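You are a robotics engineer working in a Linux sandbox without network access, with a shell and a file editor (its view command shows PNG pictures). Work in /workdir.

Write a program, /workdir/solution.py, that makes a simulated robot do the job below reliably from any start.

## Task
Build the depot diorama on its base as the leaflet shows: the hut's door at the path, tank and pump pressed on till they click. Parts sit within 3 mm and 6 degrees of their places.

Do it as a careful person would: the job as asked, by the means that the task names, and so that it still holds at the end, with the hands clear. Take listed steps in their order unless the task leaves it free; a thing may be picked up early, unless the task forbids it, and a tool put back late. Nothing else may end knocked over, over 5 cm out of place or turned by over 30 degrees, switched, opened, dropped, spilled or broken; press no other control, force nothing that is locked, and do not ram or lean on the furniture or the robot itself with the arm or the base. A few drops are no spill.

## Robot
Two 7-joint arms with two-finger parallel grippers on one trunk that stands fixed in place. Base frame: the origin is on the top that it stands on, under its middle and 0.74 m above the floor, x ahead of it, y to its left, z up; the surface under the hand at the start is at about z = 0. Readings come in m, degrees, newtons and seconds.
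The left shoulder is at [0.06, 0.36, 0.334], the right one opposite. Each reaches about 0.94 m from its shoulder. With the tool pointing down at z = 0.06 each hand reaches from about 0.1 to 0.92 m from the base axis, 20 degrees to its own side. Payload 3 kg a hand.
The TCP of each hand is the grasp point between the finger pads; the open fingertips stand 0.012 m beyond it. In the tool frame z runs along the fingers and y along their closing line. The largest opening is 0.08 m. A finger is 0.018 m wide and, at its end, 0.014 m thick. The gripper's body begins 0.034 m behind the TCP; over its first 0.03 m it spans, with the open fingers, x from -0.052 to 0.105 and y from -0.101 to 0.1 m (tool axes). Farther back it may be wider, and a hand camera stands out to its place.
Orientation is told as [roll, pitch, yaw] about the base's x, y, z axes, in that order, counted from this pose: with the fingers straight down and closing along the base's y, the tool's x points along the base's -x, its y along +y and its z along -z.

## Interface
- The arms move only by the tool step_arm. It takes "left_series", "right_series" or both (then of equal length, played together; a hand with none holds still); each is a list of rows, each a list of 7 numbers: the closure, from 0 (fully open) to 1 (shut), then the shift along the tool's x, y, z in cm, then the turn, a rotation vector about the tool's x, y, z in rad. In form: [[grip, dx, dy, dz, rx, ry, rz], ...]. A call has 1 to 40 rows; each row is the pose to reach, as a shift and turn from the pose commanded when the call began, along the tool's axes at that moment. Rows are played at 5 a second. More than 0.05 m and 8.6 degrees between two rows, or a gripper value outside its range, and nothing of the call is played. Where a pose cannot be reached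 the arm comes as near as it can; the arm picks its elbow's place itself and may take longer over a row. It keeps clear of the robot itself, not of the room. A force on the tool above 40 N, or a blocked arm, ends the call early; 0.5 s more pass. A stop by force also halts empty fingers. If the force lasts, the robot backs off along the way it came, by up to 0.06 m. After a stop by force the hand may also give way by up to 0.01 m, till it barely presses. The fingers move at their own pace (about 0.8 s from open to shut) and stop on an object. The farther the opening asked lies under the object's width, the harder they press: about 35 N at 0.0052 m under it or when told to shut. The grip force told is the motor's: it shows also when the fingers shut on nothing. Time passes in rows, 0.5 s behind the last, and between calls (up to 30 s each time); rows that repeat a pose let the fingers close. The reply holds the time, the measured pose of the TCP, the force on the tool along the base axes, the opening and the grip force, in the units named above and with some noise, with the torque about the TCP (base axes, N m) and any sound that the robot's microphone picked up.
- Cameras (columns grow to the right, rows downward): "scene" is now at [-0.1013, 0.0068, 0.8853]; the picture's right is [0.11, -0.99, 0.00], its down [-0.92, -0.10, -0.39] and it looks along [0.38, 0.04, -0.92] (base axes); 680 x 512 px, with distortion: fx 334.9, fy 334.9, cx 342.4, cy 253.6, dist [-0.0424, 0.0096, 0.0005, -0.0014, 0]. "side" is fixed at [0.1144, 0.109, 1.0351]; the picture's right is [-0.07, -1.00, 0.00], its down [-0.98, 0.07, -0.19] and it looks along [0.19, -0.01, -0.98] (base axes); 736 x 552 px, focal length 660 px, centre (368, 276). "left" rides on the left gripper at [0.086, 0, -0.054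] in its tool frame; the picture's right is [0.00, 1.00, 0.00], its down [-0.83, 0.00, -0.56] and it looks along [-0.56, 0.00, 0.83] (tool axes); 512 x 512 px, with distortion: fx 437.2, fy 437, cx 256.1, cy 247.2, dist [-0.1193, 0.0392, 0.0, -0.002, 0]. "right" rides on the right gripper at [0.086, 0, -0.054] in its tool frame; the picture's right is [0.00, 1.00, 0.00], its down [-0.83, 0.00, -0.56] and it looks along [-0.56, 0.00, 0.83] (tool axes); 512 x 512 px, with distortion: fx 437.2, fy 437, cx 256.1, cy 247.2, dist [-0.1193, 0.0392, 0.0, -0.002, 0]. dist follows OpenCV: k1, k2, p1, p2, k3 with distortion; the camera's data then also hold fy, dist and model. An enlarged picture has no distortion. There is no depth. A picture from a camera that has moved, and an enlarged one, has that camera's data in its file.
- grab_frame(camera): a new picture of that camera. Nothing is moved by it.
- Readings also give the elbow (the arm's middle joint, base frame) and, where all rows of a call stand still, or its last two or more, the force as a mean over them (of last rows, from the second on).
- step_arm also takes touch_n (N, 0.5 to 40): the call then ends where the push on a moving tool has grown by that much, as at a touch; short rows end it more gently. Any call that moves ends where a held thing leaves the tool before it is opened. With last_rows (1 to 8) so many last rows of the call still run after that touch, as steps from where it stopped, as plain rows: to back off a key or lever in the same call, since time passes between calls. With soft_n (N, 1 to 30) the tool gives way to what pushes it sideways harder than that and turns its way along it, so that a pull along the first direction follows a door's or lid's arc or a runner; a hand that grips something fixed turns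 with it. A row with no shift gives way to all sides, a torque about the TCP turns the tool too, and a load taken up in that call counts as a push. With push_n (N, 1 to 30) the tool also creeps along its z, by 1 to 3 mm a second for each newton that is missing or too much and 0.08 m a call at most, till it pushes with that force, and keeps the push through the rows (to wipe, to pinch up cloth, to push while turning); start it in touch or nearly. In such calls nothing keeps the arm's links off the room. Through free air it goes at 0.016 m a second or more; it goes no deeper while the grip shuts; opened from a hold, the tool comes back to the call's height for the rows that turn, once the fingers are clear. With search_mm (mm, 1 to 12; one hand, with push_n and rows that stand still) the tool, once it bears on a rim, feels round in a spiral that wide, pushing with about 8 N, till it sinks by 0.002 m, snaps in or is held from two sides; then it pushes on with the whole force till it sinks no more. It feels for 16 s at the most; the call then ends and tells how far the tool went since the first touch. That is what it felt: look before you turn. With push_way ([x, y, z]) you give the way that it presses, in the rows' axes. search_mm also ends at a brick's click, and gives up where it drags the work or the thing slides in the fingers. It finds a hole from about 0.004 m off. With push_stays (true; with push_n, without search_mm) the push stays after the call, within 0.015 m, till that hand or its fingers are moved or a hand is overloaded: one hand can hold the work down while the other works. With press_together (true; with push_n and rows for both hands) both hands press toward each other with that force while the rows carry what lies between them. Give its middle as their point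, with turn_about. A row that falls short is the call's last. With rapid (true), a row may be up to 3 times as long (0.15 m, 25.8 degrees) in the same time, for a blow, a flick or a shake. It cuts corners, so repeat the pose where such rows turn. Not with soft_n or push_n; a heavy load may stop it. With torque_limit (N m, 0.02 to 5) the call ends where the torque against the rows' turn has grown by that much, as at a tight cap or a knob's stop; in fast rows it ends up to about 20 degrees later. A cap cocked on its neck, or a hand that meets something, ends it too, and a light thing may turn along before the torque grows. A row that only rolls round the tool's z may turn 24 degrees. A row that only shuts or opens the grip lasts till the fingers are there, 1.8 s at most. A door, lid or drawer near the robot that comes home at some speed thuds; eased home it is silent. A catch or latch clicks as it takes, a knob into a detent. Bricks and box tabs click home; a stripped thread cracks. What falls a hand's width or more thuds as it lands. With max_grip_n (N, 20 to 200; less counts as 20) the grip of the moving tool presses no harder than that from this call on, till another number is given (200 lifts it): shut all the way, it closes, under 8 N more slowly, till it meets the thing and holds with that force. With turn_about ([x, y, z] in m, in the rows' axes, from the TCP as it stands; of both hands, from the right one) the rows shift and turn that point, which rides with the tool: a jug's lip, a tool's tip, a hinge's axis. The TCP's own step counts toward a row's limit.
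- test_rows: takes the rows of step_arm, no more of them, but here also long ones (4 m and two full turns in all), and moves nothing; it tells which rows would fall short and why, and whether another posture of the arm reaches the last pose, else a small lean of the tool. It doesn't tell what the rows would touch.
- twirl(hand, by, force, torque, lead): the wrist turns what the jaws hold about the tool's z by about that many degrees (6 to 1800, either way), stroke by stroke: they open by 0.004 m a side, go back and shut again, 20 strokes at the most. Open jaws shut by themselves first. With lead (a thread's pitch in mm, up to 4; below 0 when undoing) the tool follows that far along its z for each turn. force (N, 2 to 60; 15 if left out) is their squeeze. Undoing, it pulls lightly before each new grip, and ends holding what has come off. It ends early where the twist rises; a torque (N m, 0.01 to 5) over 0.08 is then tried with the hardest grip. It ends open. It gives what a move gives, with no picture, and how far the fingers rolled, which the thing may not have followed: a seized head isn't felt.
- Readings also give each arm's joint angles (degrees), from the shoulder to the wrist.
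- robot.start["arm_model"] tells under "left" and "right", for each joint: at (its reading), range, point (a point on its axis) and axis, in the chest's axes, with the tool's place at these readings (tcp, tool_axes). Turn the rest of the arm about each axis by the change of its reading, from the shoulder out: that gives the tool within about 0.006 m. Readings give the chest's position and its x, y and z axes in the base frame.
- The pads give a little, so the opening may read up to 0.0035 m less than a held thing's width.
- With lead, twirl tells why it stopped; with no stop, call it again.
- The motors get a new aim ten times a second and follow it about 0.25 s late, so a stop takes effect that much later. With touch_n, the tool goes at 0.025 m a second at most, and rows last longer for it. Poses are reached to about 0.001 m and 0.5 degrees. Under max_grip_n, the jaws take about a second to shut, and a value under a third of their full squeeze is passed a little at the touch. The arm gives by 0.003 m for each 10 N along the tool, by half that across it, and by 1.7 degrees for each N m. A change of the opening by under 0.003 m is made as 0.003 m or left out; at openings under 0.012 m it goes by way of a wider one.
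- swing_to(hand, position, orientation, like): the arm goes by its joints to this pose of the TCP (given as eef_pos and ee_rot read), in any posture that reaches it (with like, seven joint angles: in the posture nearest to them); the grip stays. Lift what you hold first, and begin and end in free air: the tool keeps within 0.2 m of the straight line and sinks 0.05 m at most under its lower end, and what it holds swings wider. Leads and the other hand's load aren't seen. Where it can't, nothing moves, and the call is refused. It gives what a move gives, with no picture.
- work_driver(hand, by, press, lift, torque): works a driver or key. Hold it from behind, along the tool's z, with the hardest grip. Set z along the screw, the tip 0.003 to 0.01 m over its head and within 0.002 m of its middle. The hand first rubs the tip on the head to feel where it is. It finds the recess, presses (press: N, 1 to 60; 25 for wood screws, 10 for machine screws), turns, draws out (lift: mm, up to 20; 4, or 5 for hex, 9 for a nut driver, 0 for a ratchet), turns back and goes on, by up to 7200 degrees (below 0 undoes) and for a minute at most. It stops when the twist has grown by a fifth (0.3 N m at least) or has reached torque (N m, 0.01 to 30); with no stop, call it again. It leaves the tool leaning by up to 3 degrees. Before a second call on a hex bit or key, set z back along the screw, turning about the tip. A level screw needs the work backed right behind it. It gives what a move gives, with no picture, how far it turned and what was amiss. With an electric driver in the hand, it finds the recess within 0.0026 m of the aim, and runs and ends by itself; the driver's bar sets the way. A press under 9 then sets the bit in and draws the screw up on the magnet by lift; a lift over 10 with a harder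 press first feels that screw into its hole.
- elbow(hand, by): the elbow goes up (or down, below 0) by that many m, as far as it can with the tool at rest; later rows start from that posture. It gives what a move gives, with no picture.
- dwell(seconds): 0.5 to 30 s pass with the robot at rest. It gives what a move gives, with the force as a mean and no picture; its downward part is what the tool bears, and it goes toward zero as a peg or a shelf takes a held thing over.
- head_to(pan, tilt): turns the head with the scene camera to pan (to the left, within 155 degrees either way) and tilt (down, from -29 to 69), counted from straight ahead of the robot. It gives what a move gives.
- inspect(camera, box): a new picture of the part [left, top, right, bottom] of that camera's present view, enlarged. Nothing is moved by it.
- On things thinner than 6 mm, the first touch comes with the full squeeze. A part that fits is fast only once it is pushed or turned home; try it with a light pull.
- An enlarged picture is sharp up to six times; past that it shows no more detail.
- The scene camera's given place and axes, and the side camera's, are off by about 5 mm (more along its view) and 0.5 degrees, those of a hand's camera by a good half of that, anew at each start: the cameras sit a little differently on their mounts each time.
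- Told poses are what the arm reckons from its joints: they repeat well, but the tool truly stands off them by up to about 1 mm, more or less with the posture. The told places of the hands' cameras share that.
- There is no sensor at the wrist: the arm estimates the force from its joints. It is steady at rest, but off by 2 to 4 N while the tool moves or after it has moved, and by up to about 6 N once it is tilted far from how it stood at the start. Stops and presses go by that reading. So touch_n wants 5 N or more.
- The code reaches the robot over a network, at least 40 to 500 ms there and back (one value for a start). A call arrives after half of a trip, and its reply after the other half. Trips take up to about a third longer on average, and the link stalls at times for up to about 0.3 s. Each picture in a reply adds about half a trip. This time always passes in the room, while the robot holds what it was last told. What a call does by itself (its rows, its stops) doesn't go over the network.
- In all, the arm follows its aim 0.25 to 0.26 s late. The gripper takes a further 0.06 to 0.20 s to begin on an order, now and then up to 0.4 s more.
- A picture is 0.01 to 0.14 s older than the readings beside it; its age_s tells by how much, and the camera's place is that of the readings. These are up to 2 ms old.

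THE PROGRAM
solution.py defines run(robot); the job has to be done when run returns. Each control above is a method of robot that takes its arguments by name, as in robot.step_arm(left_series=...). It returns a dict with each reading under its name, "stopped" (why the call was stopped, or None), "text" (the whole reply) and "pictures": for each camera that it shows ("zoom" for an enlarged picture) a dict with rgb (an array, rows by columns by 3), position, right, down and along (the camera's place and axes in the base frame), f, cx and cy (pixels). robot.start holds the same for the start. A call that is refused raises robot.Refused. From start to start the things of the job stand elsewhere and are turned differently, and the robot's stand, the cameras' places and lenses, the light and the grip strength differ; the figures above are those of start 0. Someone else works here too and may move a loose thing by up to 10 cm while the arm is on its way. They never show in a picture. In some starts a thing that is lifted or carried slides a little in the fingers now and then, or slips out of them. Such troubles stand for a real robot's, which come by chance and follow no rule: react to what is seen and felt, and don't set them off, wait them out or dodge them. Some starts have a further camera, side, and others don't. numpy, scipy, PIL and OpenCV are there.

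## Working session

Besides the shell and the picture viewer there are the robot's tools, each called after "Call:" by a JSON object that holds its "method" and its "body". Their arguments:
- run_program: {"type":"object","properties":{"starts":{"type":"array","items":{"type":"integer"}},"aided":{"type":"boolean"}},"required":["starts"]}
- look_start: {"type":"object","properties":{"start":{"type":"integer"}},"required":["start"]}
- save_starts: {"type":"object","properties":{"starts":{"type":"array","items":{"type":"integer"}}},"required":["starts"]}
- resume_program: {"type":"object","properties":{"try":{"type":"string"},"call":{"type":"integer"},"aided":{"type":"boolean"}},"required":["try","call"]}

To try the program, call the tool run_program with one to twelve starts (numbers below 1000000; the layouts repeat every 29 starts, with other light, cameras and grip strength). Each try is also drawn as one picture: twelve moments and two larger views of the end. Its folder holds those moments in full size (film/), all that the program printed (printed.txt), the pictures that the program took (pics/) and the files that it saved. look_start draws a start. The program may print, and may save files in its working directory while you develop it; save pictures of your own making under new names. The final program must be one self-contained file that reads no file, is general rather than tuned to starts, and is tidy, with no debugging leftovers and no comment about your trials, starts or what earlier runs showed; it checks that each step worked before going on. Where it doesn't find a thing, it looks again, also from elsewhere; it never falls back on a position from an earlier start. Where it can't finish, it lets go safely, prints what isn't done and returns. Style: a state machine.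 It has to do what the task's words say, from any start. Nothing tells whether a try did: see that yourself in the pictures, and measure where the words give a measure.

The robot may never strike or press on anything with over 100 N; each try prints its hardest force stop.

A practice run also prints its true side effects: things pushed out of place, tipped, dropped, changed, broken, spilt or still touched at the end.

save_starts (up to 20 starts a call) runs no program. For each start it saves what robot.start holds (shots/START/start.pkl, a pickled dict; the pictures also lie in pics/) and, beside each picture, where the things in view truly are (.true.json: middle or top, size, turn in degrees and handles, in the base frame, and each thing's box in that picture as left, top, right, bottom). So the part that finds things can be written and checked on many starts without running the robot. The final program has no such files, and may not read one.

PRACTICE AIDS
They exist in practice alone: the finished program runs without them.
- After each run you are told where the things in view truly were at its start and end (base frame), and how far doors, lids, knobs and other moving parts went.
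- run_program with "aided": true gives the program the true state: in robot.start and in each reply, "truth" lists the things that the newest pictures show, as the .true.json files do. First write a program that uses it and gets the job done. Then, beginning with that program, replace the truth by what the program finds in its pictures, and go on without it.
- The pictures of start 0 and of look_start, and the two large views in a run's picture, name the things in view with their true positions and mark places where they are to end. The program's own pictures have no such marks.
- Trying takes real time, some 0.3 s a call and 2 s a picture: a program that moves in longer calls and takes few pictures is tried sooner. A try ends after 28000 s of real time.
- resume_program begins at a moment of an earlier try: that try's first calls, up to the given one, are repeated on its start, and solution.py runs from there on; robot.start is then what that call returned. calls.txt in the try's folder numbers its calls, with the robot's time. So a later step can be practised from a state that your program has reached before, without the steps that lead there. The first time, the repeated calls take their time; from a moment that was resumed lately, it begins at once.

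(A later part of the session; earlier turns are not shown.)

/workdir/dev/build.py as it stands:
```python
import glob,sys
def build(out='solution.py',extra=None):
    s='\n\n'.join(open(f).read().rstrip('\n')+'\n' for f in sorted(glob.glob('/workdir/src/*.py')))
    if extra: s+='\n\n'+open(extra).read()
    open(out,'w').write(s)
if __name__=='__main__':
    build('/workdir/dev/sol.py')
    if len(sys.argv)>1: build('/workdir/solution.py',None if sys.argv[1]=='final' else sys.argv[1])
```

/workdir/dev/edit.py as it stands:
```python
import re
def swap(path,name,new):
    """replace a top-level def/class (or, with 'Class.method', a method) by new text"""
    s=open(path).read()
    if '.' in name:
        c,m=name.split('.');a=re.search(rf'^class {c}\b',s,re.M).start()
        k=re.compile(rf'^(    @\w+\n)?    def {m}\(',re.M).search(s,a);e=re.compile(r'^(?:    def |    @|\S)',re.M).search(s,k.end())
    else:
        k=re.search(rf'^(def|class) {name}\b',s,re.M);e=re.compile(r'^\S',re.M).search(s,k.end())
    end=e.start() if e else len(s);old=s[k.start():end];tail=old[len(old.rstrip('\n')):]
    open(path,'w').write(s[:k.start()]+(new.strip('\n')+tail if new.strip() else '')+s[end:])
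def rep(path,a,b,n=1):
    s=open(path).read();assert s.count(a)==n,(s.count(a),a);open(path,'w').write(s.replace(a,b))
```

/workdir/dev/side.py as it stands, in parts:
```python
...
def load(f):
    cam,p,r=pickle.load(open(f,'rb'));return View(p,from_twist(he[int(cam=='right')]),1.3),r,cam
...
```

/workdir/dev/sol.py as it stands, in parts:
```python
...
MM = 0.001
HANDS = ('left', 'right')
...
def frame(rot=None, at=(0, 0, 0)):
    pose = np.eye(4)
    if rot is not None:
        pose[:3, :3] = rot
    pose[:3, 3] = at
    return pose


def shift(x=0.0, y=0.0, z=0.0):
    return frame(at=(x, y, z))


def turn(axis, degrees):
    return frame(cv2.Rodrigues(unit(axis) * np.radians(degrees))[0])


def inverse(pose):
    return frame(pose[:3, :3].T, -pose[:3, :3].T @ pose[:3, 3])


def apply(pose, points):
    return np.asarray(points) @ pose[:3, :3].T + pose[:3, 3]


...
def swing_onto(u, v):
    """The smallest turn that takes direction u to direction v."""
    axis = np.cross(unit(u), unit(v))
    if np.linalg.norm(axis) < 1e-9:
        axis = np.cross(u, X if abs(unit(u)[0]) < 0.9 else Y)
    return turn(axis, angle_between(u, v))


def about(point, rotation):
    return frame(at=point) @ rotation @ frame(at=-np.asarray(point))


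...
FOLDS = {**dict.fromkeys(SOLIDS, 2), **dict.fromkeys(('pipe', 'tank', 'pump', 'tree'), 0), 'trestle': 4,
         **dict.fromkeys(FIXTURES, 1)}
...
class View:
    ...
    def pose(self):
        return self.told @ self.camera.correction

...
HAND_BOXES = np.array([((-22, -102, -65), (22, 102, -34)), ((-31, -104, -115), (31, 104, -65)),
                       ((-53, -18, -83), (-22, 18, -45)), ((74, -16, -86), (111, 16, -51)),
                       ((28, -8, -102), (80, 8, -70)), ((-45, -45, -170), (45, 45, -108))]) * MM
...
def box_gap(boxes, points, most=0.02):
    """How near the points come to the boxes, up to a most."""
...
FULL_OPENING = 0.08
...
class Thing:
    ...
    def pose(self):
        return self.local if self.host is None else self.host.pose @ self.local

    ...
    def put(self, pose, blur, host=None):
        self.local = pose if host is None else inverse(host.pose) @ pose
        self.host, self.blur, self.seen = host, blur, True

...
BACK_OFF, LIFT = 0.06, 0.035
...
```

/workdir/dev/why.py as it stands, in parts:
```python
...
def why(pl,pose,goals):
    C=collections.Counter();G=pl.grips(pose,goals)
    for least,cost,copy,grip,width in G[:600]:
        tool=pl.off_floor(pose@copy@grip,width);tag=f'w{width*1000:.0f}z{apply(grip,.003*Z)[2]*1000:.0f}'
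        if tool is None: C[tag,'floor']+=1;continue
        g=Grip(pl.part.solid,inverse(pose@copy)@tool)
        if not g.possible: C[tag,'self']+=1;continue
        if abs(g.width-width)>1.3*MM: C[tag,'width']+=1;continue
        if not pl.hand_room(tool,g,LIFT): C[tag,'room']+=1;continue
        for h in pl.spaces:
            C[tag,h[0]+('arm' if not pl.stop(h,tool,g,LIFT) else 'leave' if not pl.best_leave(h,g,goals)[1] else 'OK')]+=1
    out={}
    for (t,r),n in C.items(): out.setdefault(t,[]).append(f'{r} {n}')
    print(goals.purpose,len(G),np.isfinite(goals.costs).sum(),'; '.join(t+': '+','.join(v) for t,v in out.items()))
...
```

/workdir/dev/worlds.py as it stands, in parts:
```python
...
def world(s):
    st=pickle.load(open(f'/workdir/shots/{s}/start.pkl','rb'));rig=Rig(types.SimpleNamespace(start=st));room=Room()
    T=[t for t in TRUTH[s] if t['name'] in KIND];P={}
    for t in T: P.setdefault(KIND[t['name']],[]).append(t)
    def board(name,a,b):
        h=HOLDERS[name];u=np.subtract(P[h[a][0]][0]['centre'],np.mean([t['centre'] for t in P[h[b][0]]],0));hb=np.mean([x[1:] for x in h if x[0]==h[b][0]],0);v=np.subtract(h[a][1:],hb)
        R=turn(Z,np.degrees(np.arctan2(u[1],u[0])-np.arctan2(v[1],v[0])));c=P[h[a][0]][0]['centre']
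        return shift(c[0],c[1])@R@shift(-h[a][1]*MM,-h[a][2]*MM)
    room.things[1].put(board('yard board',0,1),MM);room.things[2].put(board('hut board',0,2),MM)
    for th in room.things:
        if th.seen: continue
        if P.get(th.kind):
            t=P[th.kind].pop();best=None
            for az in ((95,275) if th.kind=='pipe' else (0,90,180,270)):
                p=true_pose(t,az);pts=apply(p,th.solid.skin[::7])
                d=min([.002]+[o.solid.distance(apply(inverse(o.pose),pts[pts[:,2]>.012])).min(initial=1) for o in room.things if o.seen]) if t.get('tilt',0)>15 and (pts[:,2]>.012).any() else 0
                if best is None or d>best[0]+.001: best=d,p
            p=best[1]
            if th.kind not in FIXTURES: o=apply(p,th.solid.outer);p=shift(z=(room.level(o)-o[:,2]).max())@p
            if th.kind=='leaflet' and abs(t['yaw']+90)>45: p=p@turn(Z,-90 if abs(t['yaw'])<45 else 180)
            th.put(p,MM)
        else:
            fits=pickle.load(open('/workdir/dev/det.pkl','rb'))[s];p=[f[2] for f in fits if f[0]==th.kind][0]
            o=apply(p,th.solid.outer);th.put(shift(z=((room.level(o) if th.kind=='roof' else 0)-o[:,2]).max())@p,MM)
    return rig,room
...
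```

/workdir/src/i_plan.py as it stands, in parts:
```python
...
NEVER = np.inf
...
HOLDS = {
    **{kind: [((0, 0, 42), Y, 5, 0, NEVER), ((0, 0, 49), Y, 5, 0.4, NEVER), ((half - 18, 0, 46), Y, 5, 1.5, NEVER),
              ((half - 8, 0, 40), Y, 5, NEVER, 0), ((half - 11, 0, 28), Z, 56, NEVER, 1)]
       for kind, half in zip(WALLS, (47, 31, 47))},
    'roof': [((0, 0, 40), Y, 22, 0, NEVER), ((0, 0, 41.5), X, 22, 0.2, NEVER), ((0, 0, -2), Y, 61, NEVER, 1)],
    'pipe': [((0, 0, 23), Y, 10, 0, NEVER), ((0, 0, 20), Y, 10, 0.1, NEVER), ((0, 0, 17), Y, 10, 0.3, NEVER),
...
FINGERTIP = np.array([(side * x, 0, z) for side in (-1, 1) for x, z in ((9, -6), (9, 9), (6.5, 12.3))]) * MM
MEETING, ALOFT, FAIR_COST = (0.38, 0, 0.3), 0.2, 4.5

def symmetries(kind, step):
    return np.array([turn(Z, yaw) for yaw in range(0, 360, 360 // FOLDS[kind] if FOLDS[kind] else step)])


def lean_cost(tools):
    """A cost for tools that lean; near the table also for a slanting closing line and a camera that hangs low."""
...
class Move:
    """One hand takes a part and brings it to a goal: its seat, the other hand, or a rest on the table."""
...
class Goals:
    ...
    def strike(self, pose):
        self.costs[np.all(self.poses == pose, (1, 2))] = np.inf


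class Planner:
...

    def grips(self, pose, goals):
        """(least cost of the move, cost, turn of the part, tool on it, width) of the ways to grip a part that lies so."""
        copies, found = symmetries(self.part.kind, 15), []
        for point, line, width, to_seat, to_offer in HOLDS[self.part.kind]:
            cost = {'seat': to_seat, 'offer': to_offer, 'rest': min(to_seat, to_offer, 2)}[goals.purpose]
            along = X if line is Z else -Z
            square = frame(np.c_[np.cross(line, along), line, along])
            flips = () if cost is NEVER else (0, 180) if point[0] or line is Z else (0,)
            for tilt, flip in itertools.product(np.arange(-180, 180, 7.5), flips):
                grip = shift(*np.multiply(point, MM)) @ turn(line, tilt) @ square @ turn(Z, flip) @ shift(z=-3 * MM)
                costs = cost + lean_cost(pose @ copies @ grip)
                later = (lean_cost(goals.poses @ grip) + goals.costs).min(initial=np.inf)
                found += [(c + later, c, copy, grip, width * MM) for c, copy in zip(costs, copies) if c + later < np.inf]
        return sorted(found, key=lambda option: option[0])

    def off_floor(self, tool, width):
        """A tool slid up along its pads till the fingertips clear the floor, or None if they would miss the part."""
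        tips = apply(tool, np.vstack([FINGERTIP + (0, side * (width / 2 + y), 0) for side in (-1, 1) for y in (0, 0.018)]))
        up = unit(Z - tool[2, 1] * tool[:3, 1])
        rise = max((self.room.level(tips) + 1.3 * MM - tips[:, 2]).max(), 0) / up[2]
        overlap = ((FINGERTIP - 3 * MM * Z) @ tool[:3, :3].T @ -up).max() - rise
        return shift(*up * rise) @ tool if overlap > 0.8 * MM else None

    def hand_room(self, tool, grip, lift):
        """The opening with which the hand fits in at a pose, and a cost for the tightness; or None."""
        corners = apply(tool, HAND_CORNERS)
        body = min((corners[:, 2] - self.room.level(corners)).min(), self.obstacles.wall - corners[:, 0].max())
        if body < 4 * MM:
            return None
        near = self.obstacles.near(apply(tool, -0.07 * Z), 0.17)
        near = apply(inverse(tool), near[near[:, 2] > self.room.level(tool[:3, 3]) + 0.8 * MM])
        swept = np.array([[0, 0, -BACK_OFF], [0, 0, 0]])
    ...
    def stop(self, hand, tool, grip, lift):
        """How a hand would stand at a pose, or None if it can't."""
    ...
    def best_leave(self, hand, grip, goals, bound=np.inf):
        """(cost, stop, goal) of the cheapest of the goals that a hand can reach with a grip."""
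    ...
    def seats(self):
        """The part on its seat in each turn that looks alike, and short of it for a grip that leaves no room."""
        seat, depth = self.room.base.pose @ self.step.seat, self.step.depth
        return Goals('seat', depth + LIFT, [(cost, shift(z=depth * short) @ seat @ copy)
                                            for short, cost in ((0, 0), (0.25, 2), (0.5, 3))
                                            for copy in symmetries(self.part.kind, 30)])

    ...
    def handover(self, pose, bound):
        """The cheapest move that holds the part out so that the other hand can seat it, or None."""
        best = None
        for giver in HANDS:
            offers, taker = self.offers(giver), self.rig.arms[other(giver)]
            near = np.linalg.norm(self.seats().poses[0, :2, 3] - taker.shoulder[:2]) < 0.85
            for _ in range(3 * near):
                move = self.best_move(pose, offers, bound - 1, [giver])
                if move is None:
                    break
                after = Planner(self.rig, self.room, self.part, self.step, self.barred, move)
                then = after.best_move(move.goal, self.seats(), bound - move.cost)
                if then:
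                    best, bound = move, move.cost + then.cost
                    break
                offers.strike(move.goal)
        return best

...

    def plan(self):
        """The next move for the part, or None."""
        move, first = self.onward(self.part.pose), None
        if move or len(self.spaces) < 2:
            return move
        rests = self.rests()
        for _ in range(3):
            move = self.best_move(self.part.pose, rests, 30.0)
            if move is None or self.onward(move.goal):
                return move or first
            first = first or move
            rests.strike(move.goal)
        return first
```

View /tmp/o.png

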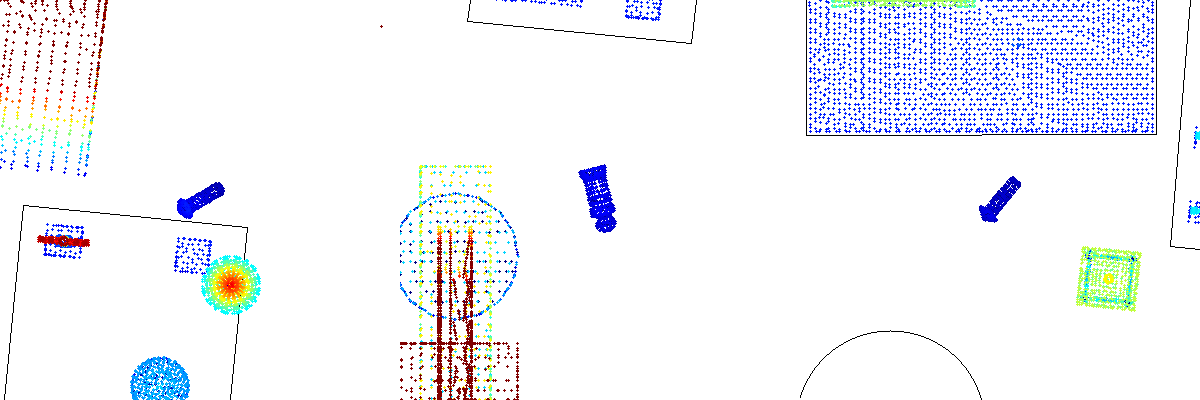

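```bash
cd /workdir && cat > dev/tmp.py <<'EOF'
from edit import *
F='src/i_plan.py'
swap(F,'Planner.grips','''
    def grips(self, pose, goals):
        """(least cost of the move, cost, the part's pose once gripped, tool on it, width) for a part that lies so."""
        kind, found = self.part.kind, []
        poses = pose @ symmetries(kind, 15)
        lying = abs(pose[2, 2]) < 0.5 and pose[2, 3] < ALOFT
        if lying and not FOLDS[kind]:
            poses = poses @ turn(Z, np.degrees(np.arctan2(pose[2, 1], pose[2, 0])))
        for point, line, width, to_seat, to_offer in HOLDS[kind]:
            cost = {'seat': to_seat, 'offer': to_offer, 'rest': min(to_seat, to_offer, 2)}[goals.purpose]
            point, along = np.multiply(point, MM), X if line is Z else -Z
            square = frame(np.c_[np.cross(line, along), line, along])
            gripped, extras = self.squeezed(poses, point, line) if lying and not FOLDS[kind] else (poses, 0)
            flips = () if cost is NEVER else (0, 180) if point[0] or line is Z else (0,)
            tilts = [0] if line is Z and not FOLDS[kind] else np.arange(-180, 180, 7.5)
            for tilt, flip in itertools.product(tilts, flips):
                grip = shift(*point) @ turn(line, tilt) @ square @ turn(Z, flip) @ shift(z=-3 * MM)
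                costs = cost + extras + lean_cost(gripped @ grip)
                later = (lean_cost(goals.poses @ grip) + goals.costs).min(initial=np.inf)
                found += [(c + later, c, p, grip, width * MM) for c, p in zip(costs, gripped) if c + later < np.inf]
        return sorted(found, key=lambda option: option[0])

    @staticmethod
    def squeezed(poses, point, line):
        """The poses into which closing fingers can turn a round part that lies loose, and their costs."""
        axis, pivot = poses[0, :3, 2], apply(poses[0], point)
        if line is Z:
            return about(pivot, swing_onto(axis, axis * [1, 1, 0])) @ poses, 5 * abs(axis[2])
        skews = np.array([0, -12, 12, -24, 24, -36, 36])
        return np.vstack([about(pivot, turn(Z, skew)) @ poses for skew in skews]), np.repeat((skews / 16) ** 2, len(poses))
''')
swap(F,'Grip','''
def breadth(skin, margin, behind):
    """How wide points in the tool's frame are, where they lie between the pads or so far behind them."""
    between = (np.abs(skin[:, 0]) < 9 * MM + margin) & (skin[:, 2] < 12 * MM + margin) & (skin[:, 2] > -6 * MM - behind)
    return 2 * np.abs(skin[between, 1]).max(initial=0)


class Grip:
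    """The tool's pose on a part, the width between its pads, and the width that its fingers have to pass."""

    def __init__(self, solid, pose):
        skin = apply(inverse(pose), solid.skin)
        self.pose, self.width, self.girth = pose, breadth(skin, 0, 0), breadth(skin, 3 * MM, 1)
        self.possible = self.girth < FULL_OPENING - 4 * MM and box_gap(HAND_BOXES, skin) > 3 * MM
''')
swap(F,'Planner.best_move','''
    def best_move(self, pose, goals, bound, hands=HANDS):
        """The cheapest move of the part from a pose to one of the goals, or None if none is under the bound."""
        best = None
        for least, cost, gripped, grip, width in self.grips(pose, goals)[:1500]:
            if least + 0.6 >= bound:
                break
            tool = self.off_floor(gripped @ grip, width)
            grip = None if tool is None else Grip(self.part.solid, inverse(gripped) @ tool)
            if grip is None or not grip.possible or abs(grip.width - width) > 1.3 * MM:
                continue
            before = Grip(self.part.solid, inverse(pose) @ tool)
            before.width = grip.width
            for hand in sorted(self.spaces.keys() & hands):
                take = self.stop(hand, tool, before, LIFT)
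                if take and least + take.cost + 0.25 < bound:
                    more, leave, goal = self.best_leave(hand, grip, goals, bound - cost - take.cost)
                    if leave:
                        bound = cost + take.cost + more
                        best = Move(goals.purpose, hand, grip, take, leave, goal, bound)
        return best
''')
rep(F,'''                    best, bound = move, move.cost + then.cost
''','''                    move.cost += then.cost
                    best, bound = move, move.cost
''')
swap(F,'Planner.onward','''
    def onward(self, pose, bound):
        """The move that seats the part from a pose, or hands it over if that is easier; or None."""
        direct = self.best_move(pose, self.seats(), min(bound, 3 * FAIR_COST))
        if len(self.spaces) < 2 or (direct and direct.cost < FAIR_COST):
            return direct
        return self.handover(pose, direct.cost if direct else bound) or direct
''')
swap(F,'Planner.plan','''
    def plan(self):
        """The next move for the part, or None."""
        best = self.onward(self.part.pose, MOST_COST)
        if len(self.spaces) < 2 or (best and best.cost < 2 * FAIR_COST):
            return best
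        rests, fallback = self.rests(), best
        for _ in range(3):
            move = self.best_move(self.part.pose, rests, best.cost - FAIR_COST if best else MOST_COST)
            if move is None or self.onward(move.goal, best.cost - move.cost if best else MOST_COST):
                return move or fallback
            fallback = fallback or move
            rests.strike(move.goal)
        return fallback
''')
rep(F,"MEETING, ALOFT, FAIR_COST = (0.38, 0, 0.3), 0.2, 4.5","MEETING, ALOFT = (0.38, 0, 0.3), 0.2\nFAIR_COST, MOST_COST = 4.5, 22")
F='dev/why.py'
rep(F,"for least,cost,copy,grip,width in G[:600]:","for least,cost,gp,grip,width in G[:1500]:")
rep(F,"pl.off_floor(pose@copy@grip,width)","pl.off_floor(gp@grip,width)")
rep(F,"inverse(pose@copy)@tool","inverse(gp)@tool")
rep('dev/worlds.py',"            th.put(p,MM)\n","            th.put(p,MM)\n            if s==0 and th.kind=='pipe': th.put(pickle.load(open('/workdir/dev/W0.pkl','rb'))['pipe'],MM)\n")
EOF
python3 dev/tmp.py && python3 dev/build.py && (timeout 560 python3 dev/worlds.py $(seq 0 14) > /tmp/a.txt 2>&1 & timeout 560 python3 dev/worlds.py $(seq 15 28) > /tmp/b.txt 2>&1; wait; cat /tmp/a.txt /tmp/b.txt)
```

```text
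0: pipe> 5.2 -24/-45 w10; pipe 1.8 45/-0 w17; pump> 7.9 28/-23 w18; NOROUTE(pump,0) NOROUTE(pump,1) pump 2.9 67/23 w19; llrrrrlrllrlrrr legs 90 17s (route 2)
1: end w 3.6 -8/-8 w5; pipe 4.3 -18/67 w17; pump> 4.5 9/-38 w18; pump 3.5 67/23 w19; llllllrrrlrrrr legs 100 15s (route 2)
2: pipe> 7.8 20/30 w10; pipe 3.6 75/-0 w17; pump> 5.5 1/-45 w18; pump 3.3 -52/-8 w19; lllllrlrlrlrrrr legs 98 16s (route 1)
3: pipe 3.6 -25/60 w17; llrrrrllllrll legs 79 6s (route 1)
4: windo 3.7 0/0 w5; pipe 4.1 -18/67 w17; pump> 4.2 6/66 w18; pump 2.9 -47/-15 w19; lrrrrllllrrrll legs 85 11s (route 1)
5: pipe 3.7 -25/60 w17; pump> 12.4 18/-38 w19; pump 3.8 75/30 w19; tree 7.1 0/0 w22; fence 3.6 8/8 w6; lllllrrrrlllll legs 99 18s (route 1)
6: pipe> 4.6 5/45 w10; pipe 3.4 62/23 w17; pump 8.6 -29/67 w19; fence 5.6 38/38 w6; lllllrlrrrrlrr legs 94 12s (route 1)
7: pipe 3.6 40/-45 w17; pump> 4.8 10/-38 w18; pump 3.0 67/23 w19; rrrrrrrllrrlrr legs 97 10s (route 1)
8: pipe 3.8 33/-53 w17; lrrrrrrlllrll legs 89 6s (route 1)
9: pipe 4.3 18/-67 w17; pump> 5.2 35/-50 w18; pump 2.6 42/30 w19; lrrrrrllrllrll legs 92 12s (route 1)
10: pipe> 2.6 3/-38 w10; pipe 1.8 45/-0 w17; pump> 3.7 9/-38 w18; pump 2.6 60/15 w19; lrrrrrllrlrrlrr legs 94 13s (route 1)
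11: roof 7.0 62/60 w22; pipe 3.8 -25/60 w17; pump> 4.4 18/-38 w21; pump 1.6 -52/-8 w19; NOROUTE(pole,1) fence 4.1 45/45 w6; llllllrrlrrrrl legs 97 12s (route 1)
12: trest 4.1 -8/-8 w46; NOROUTE(trestle,1) tank 4.2 45/45 w46; pump> 4.9 -14/-30 w18; pump 3.4 87/38 w19; tree 4.3 0/0 w22; fence 5.3 -15/-15 w5; fence 7.3 23/23 w5; llllllllrlllll legs 109 22s (route 2)
13: door  4.3 15/15 w5; roof 4.1 60/60 w22; pipe> 4.6 18/-23 w10; NOROUTE(pipe,0) pipe 2.9 75/30 w17; fence 3.6 8/8 w6; lllllrlrrrrrrr legs 96 16s (route 3)
14: roof 4.0 38/38 w22; NOROUTE(roof,0) NOROUTE(roof,1) pipe> 5.4 -5/-15 w10; pipe 4.0 97/23 w17; pump> 5.1 18/-54 w19; pump 2.7 -60/-15 w19; fence 3.5 23/23 w5; llrrrlrrllrlrll legs 94 23s (route 2)
15: roof 3.5 -38/-38 w22; pipe 3.8 -25/60 w17; pump> 4.6 1/-45 w18; pump 2.2 -45/0 w19; llrrrrllrllrlr legs 98 11s (route 1)
16: pump> 5.1 2/-15 w21; pump 2.5 68/-8 w19; llrrrlrlrlrrlr legs 92 14s (route 1)
17: windo 6.1 23/23 w5; pipe> 2.8 3/-38 w10; pipe 1.8 45/-0 w17; pump> 5.8 31/-15 w21; pump 3.8 75/30 w19; lllllrlrrrlrrrr legs 97 16s (route 1)
18: roof 3.7 52/53 w22; pipe 4.0 40/-45 w17; pump> 5.6 29/-23 w21; pump 2.4 67/23 w17; llllllrllrrrrr legs 91 11s (route 1)
19: pump> 4.9 1/-45 w18; pump 2.1 -52/-8 w19; llrrrrllrlrlll legs 96 11s (route 1)
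20: windo 3.8 0/0 w5; pipe> 5.8 13/53 w10; pipe 2.3 62/23 w17; trest> 3.4 -3/-23 w40; trest 1.9 53/-23 w46; pump> 6.0 22/-48 w19; pump 2.8 -54/-15 w19; tree 9.5 60/60 w10; rrrrlrllrlrlrlll legs 105 20s (route 1)
21: pipe 3.6 -25/60 w17; pump> 7.8 25/38 w21; pump 2.5 62/-15 w19; lrrrlrlrrlrlll legs 99 13s (route 1)
22: pump> 6.2 1/-38 w18; pump 3.5 67/23 w19; llrrrrrllrlrll legs 91 10s (route 1)
23: windo 3.7 0/0 w5; pipe> 4.8 -5/-45 w10; pipe 1.5 45/-0 w17; pump> 4.8 9/-38 w18; pump 2.5 -52/-8 w19; llrrlrlrlrllrlr legs 100 12s (route 1)
24: roof 3.5 53/53 w22; pump* 4.2 15/1 w51 11s; pump> 4.3 1/-15 w18; pump 3.3 -82/-8 w19; llrrlrrlllrlrrr legs 88 23s (route 1)
25: pipe> 7.7 35/45 w10; pipe 2.6 56/-23 w17; trest> 5.9 13/90 w40; trest 1.7 -53/23 w46; pump> 6.4 18/-38 w19; pump 3.5 67/23 w19; NOROUTE(fence,1) fence 5.5 38/38 w6; lllllrlrlrlrrlrr legs 108 26s (route 2)
26: pipe> 3.6 10/-30 w10; pipe 2.5 67/23 w17; pump> 5.8 2/-45 w18; pump 4.7 -45/0 w19; NOROUTE(pump,1) fence 4.0 45/45 w6; lllllrlrrrlrlrl legs 93 18s (route 1)
27: roof 3.7 15/15 w22; pump> 6.2 17/-38 w18; pump 4.0 52/8 w19; tree 5.0 0/0 w22; fence 4.9 -8/-8 w5; fence 5.7 38/38 w6; llllllllrllllr legs 109 17s (route 2)
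28: pump> 6.1 23/-30 w19; pump 2.8 60/15 w19; llrrrrllrllrlr legs 87 11s (route 1)
```

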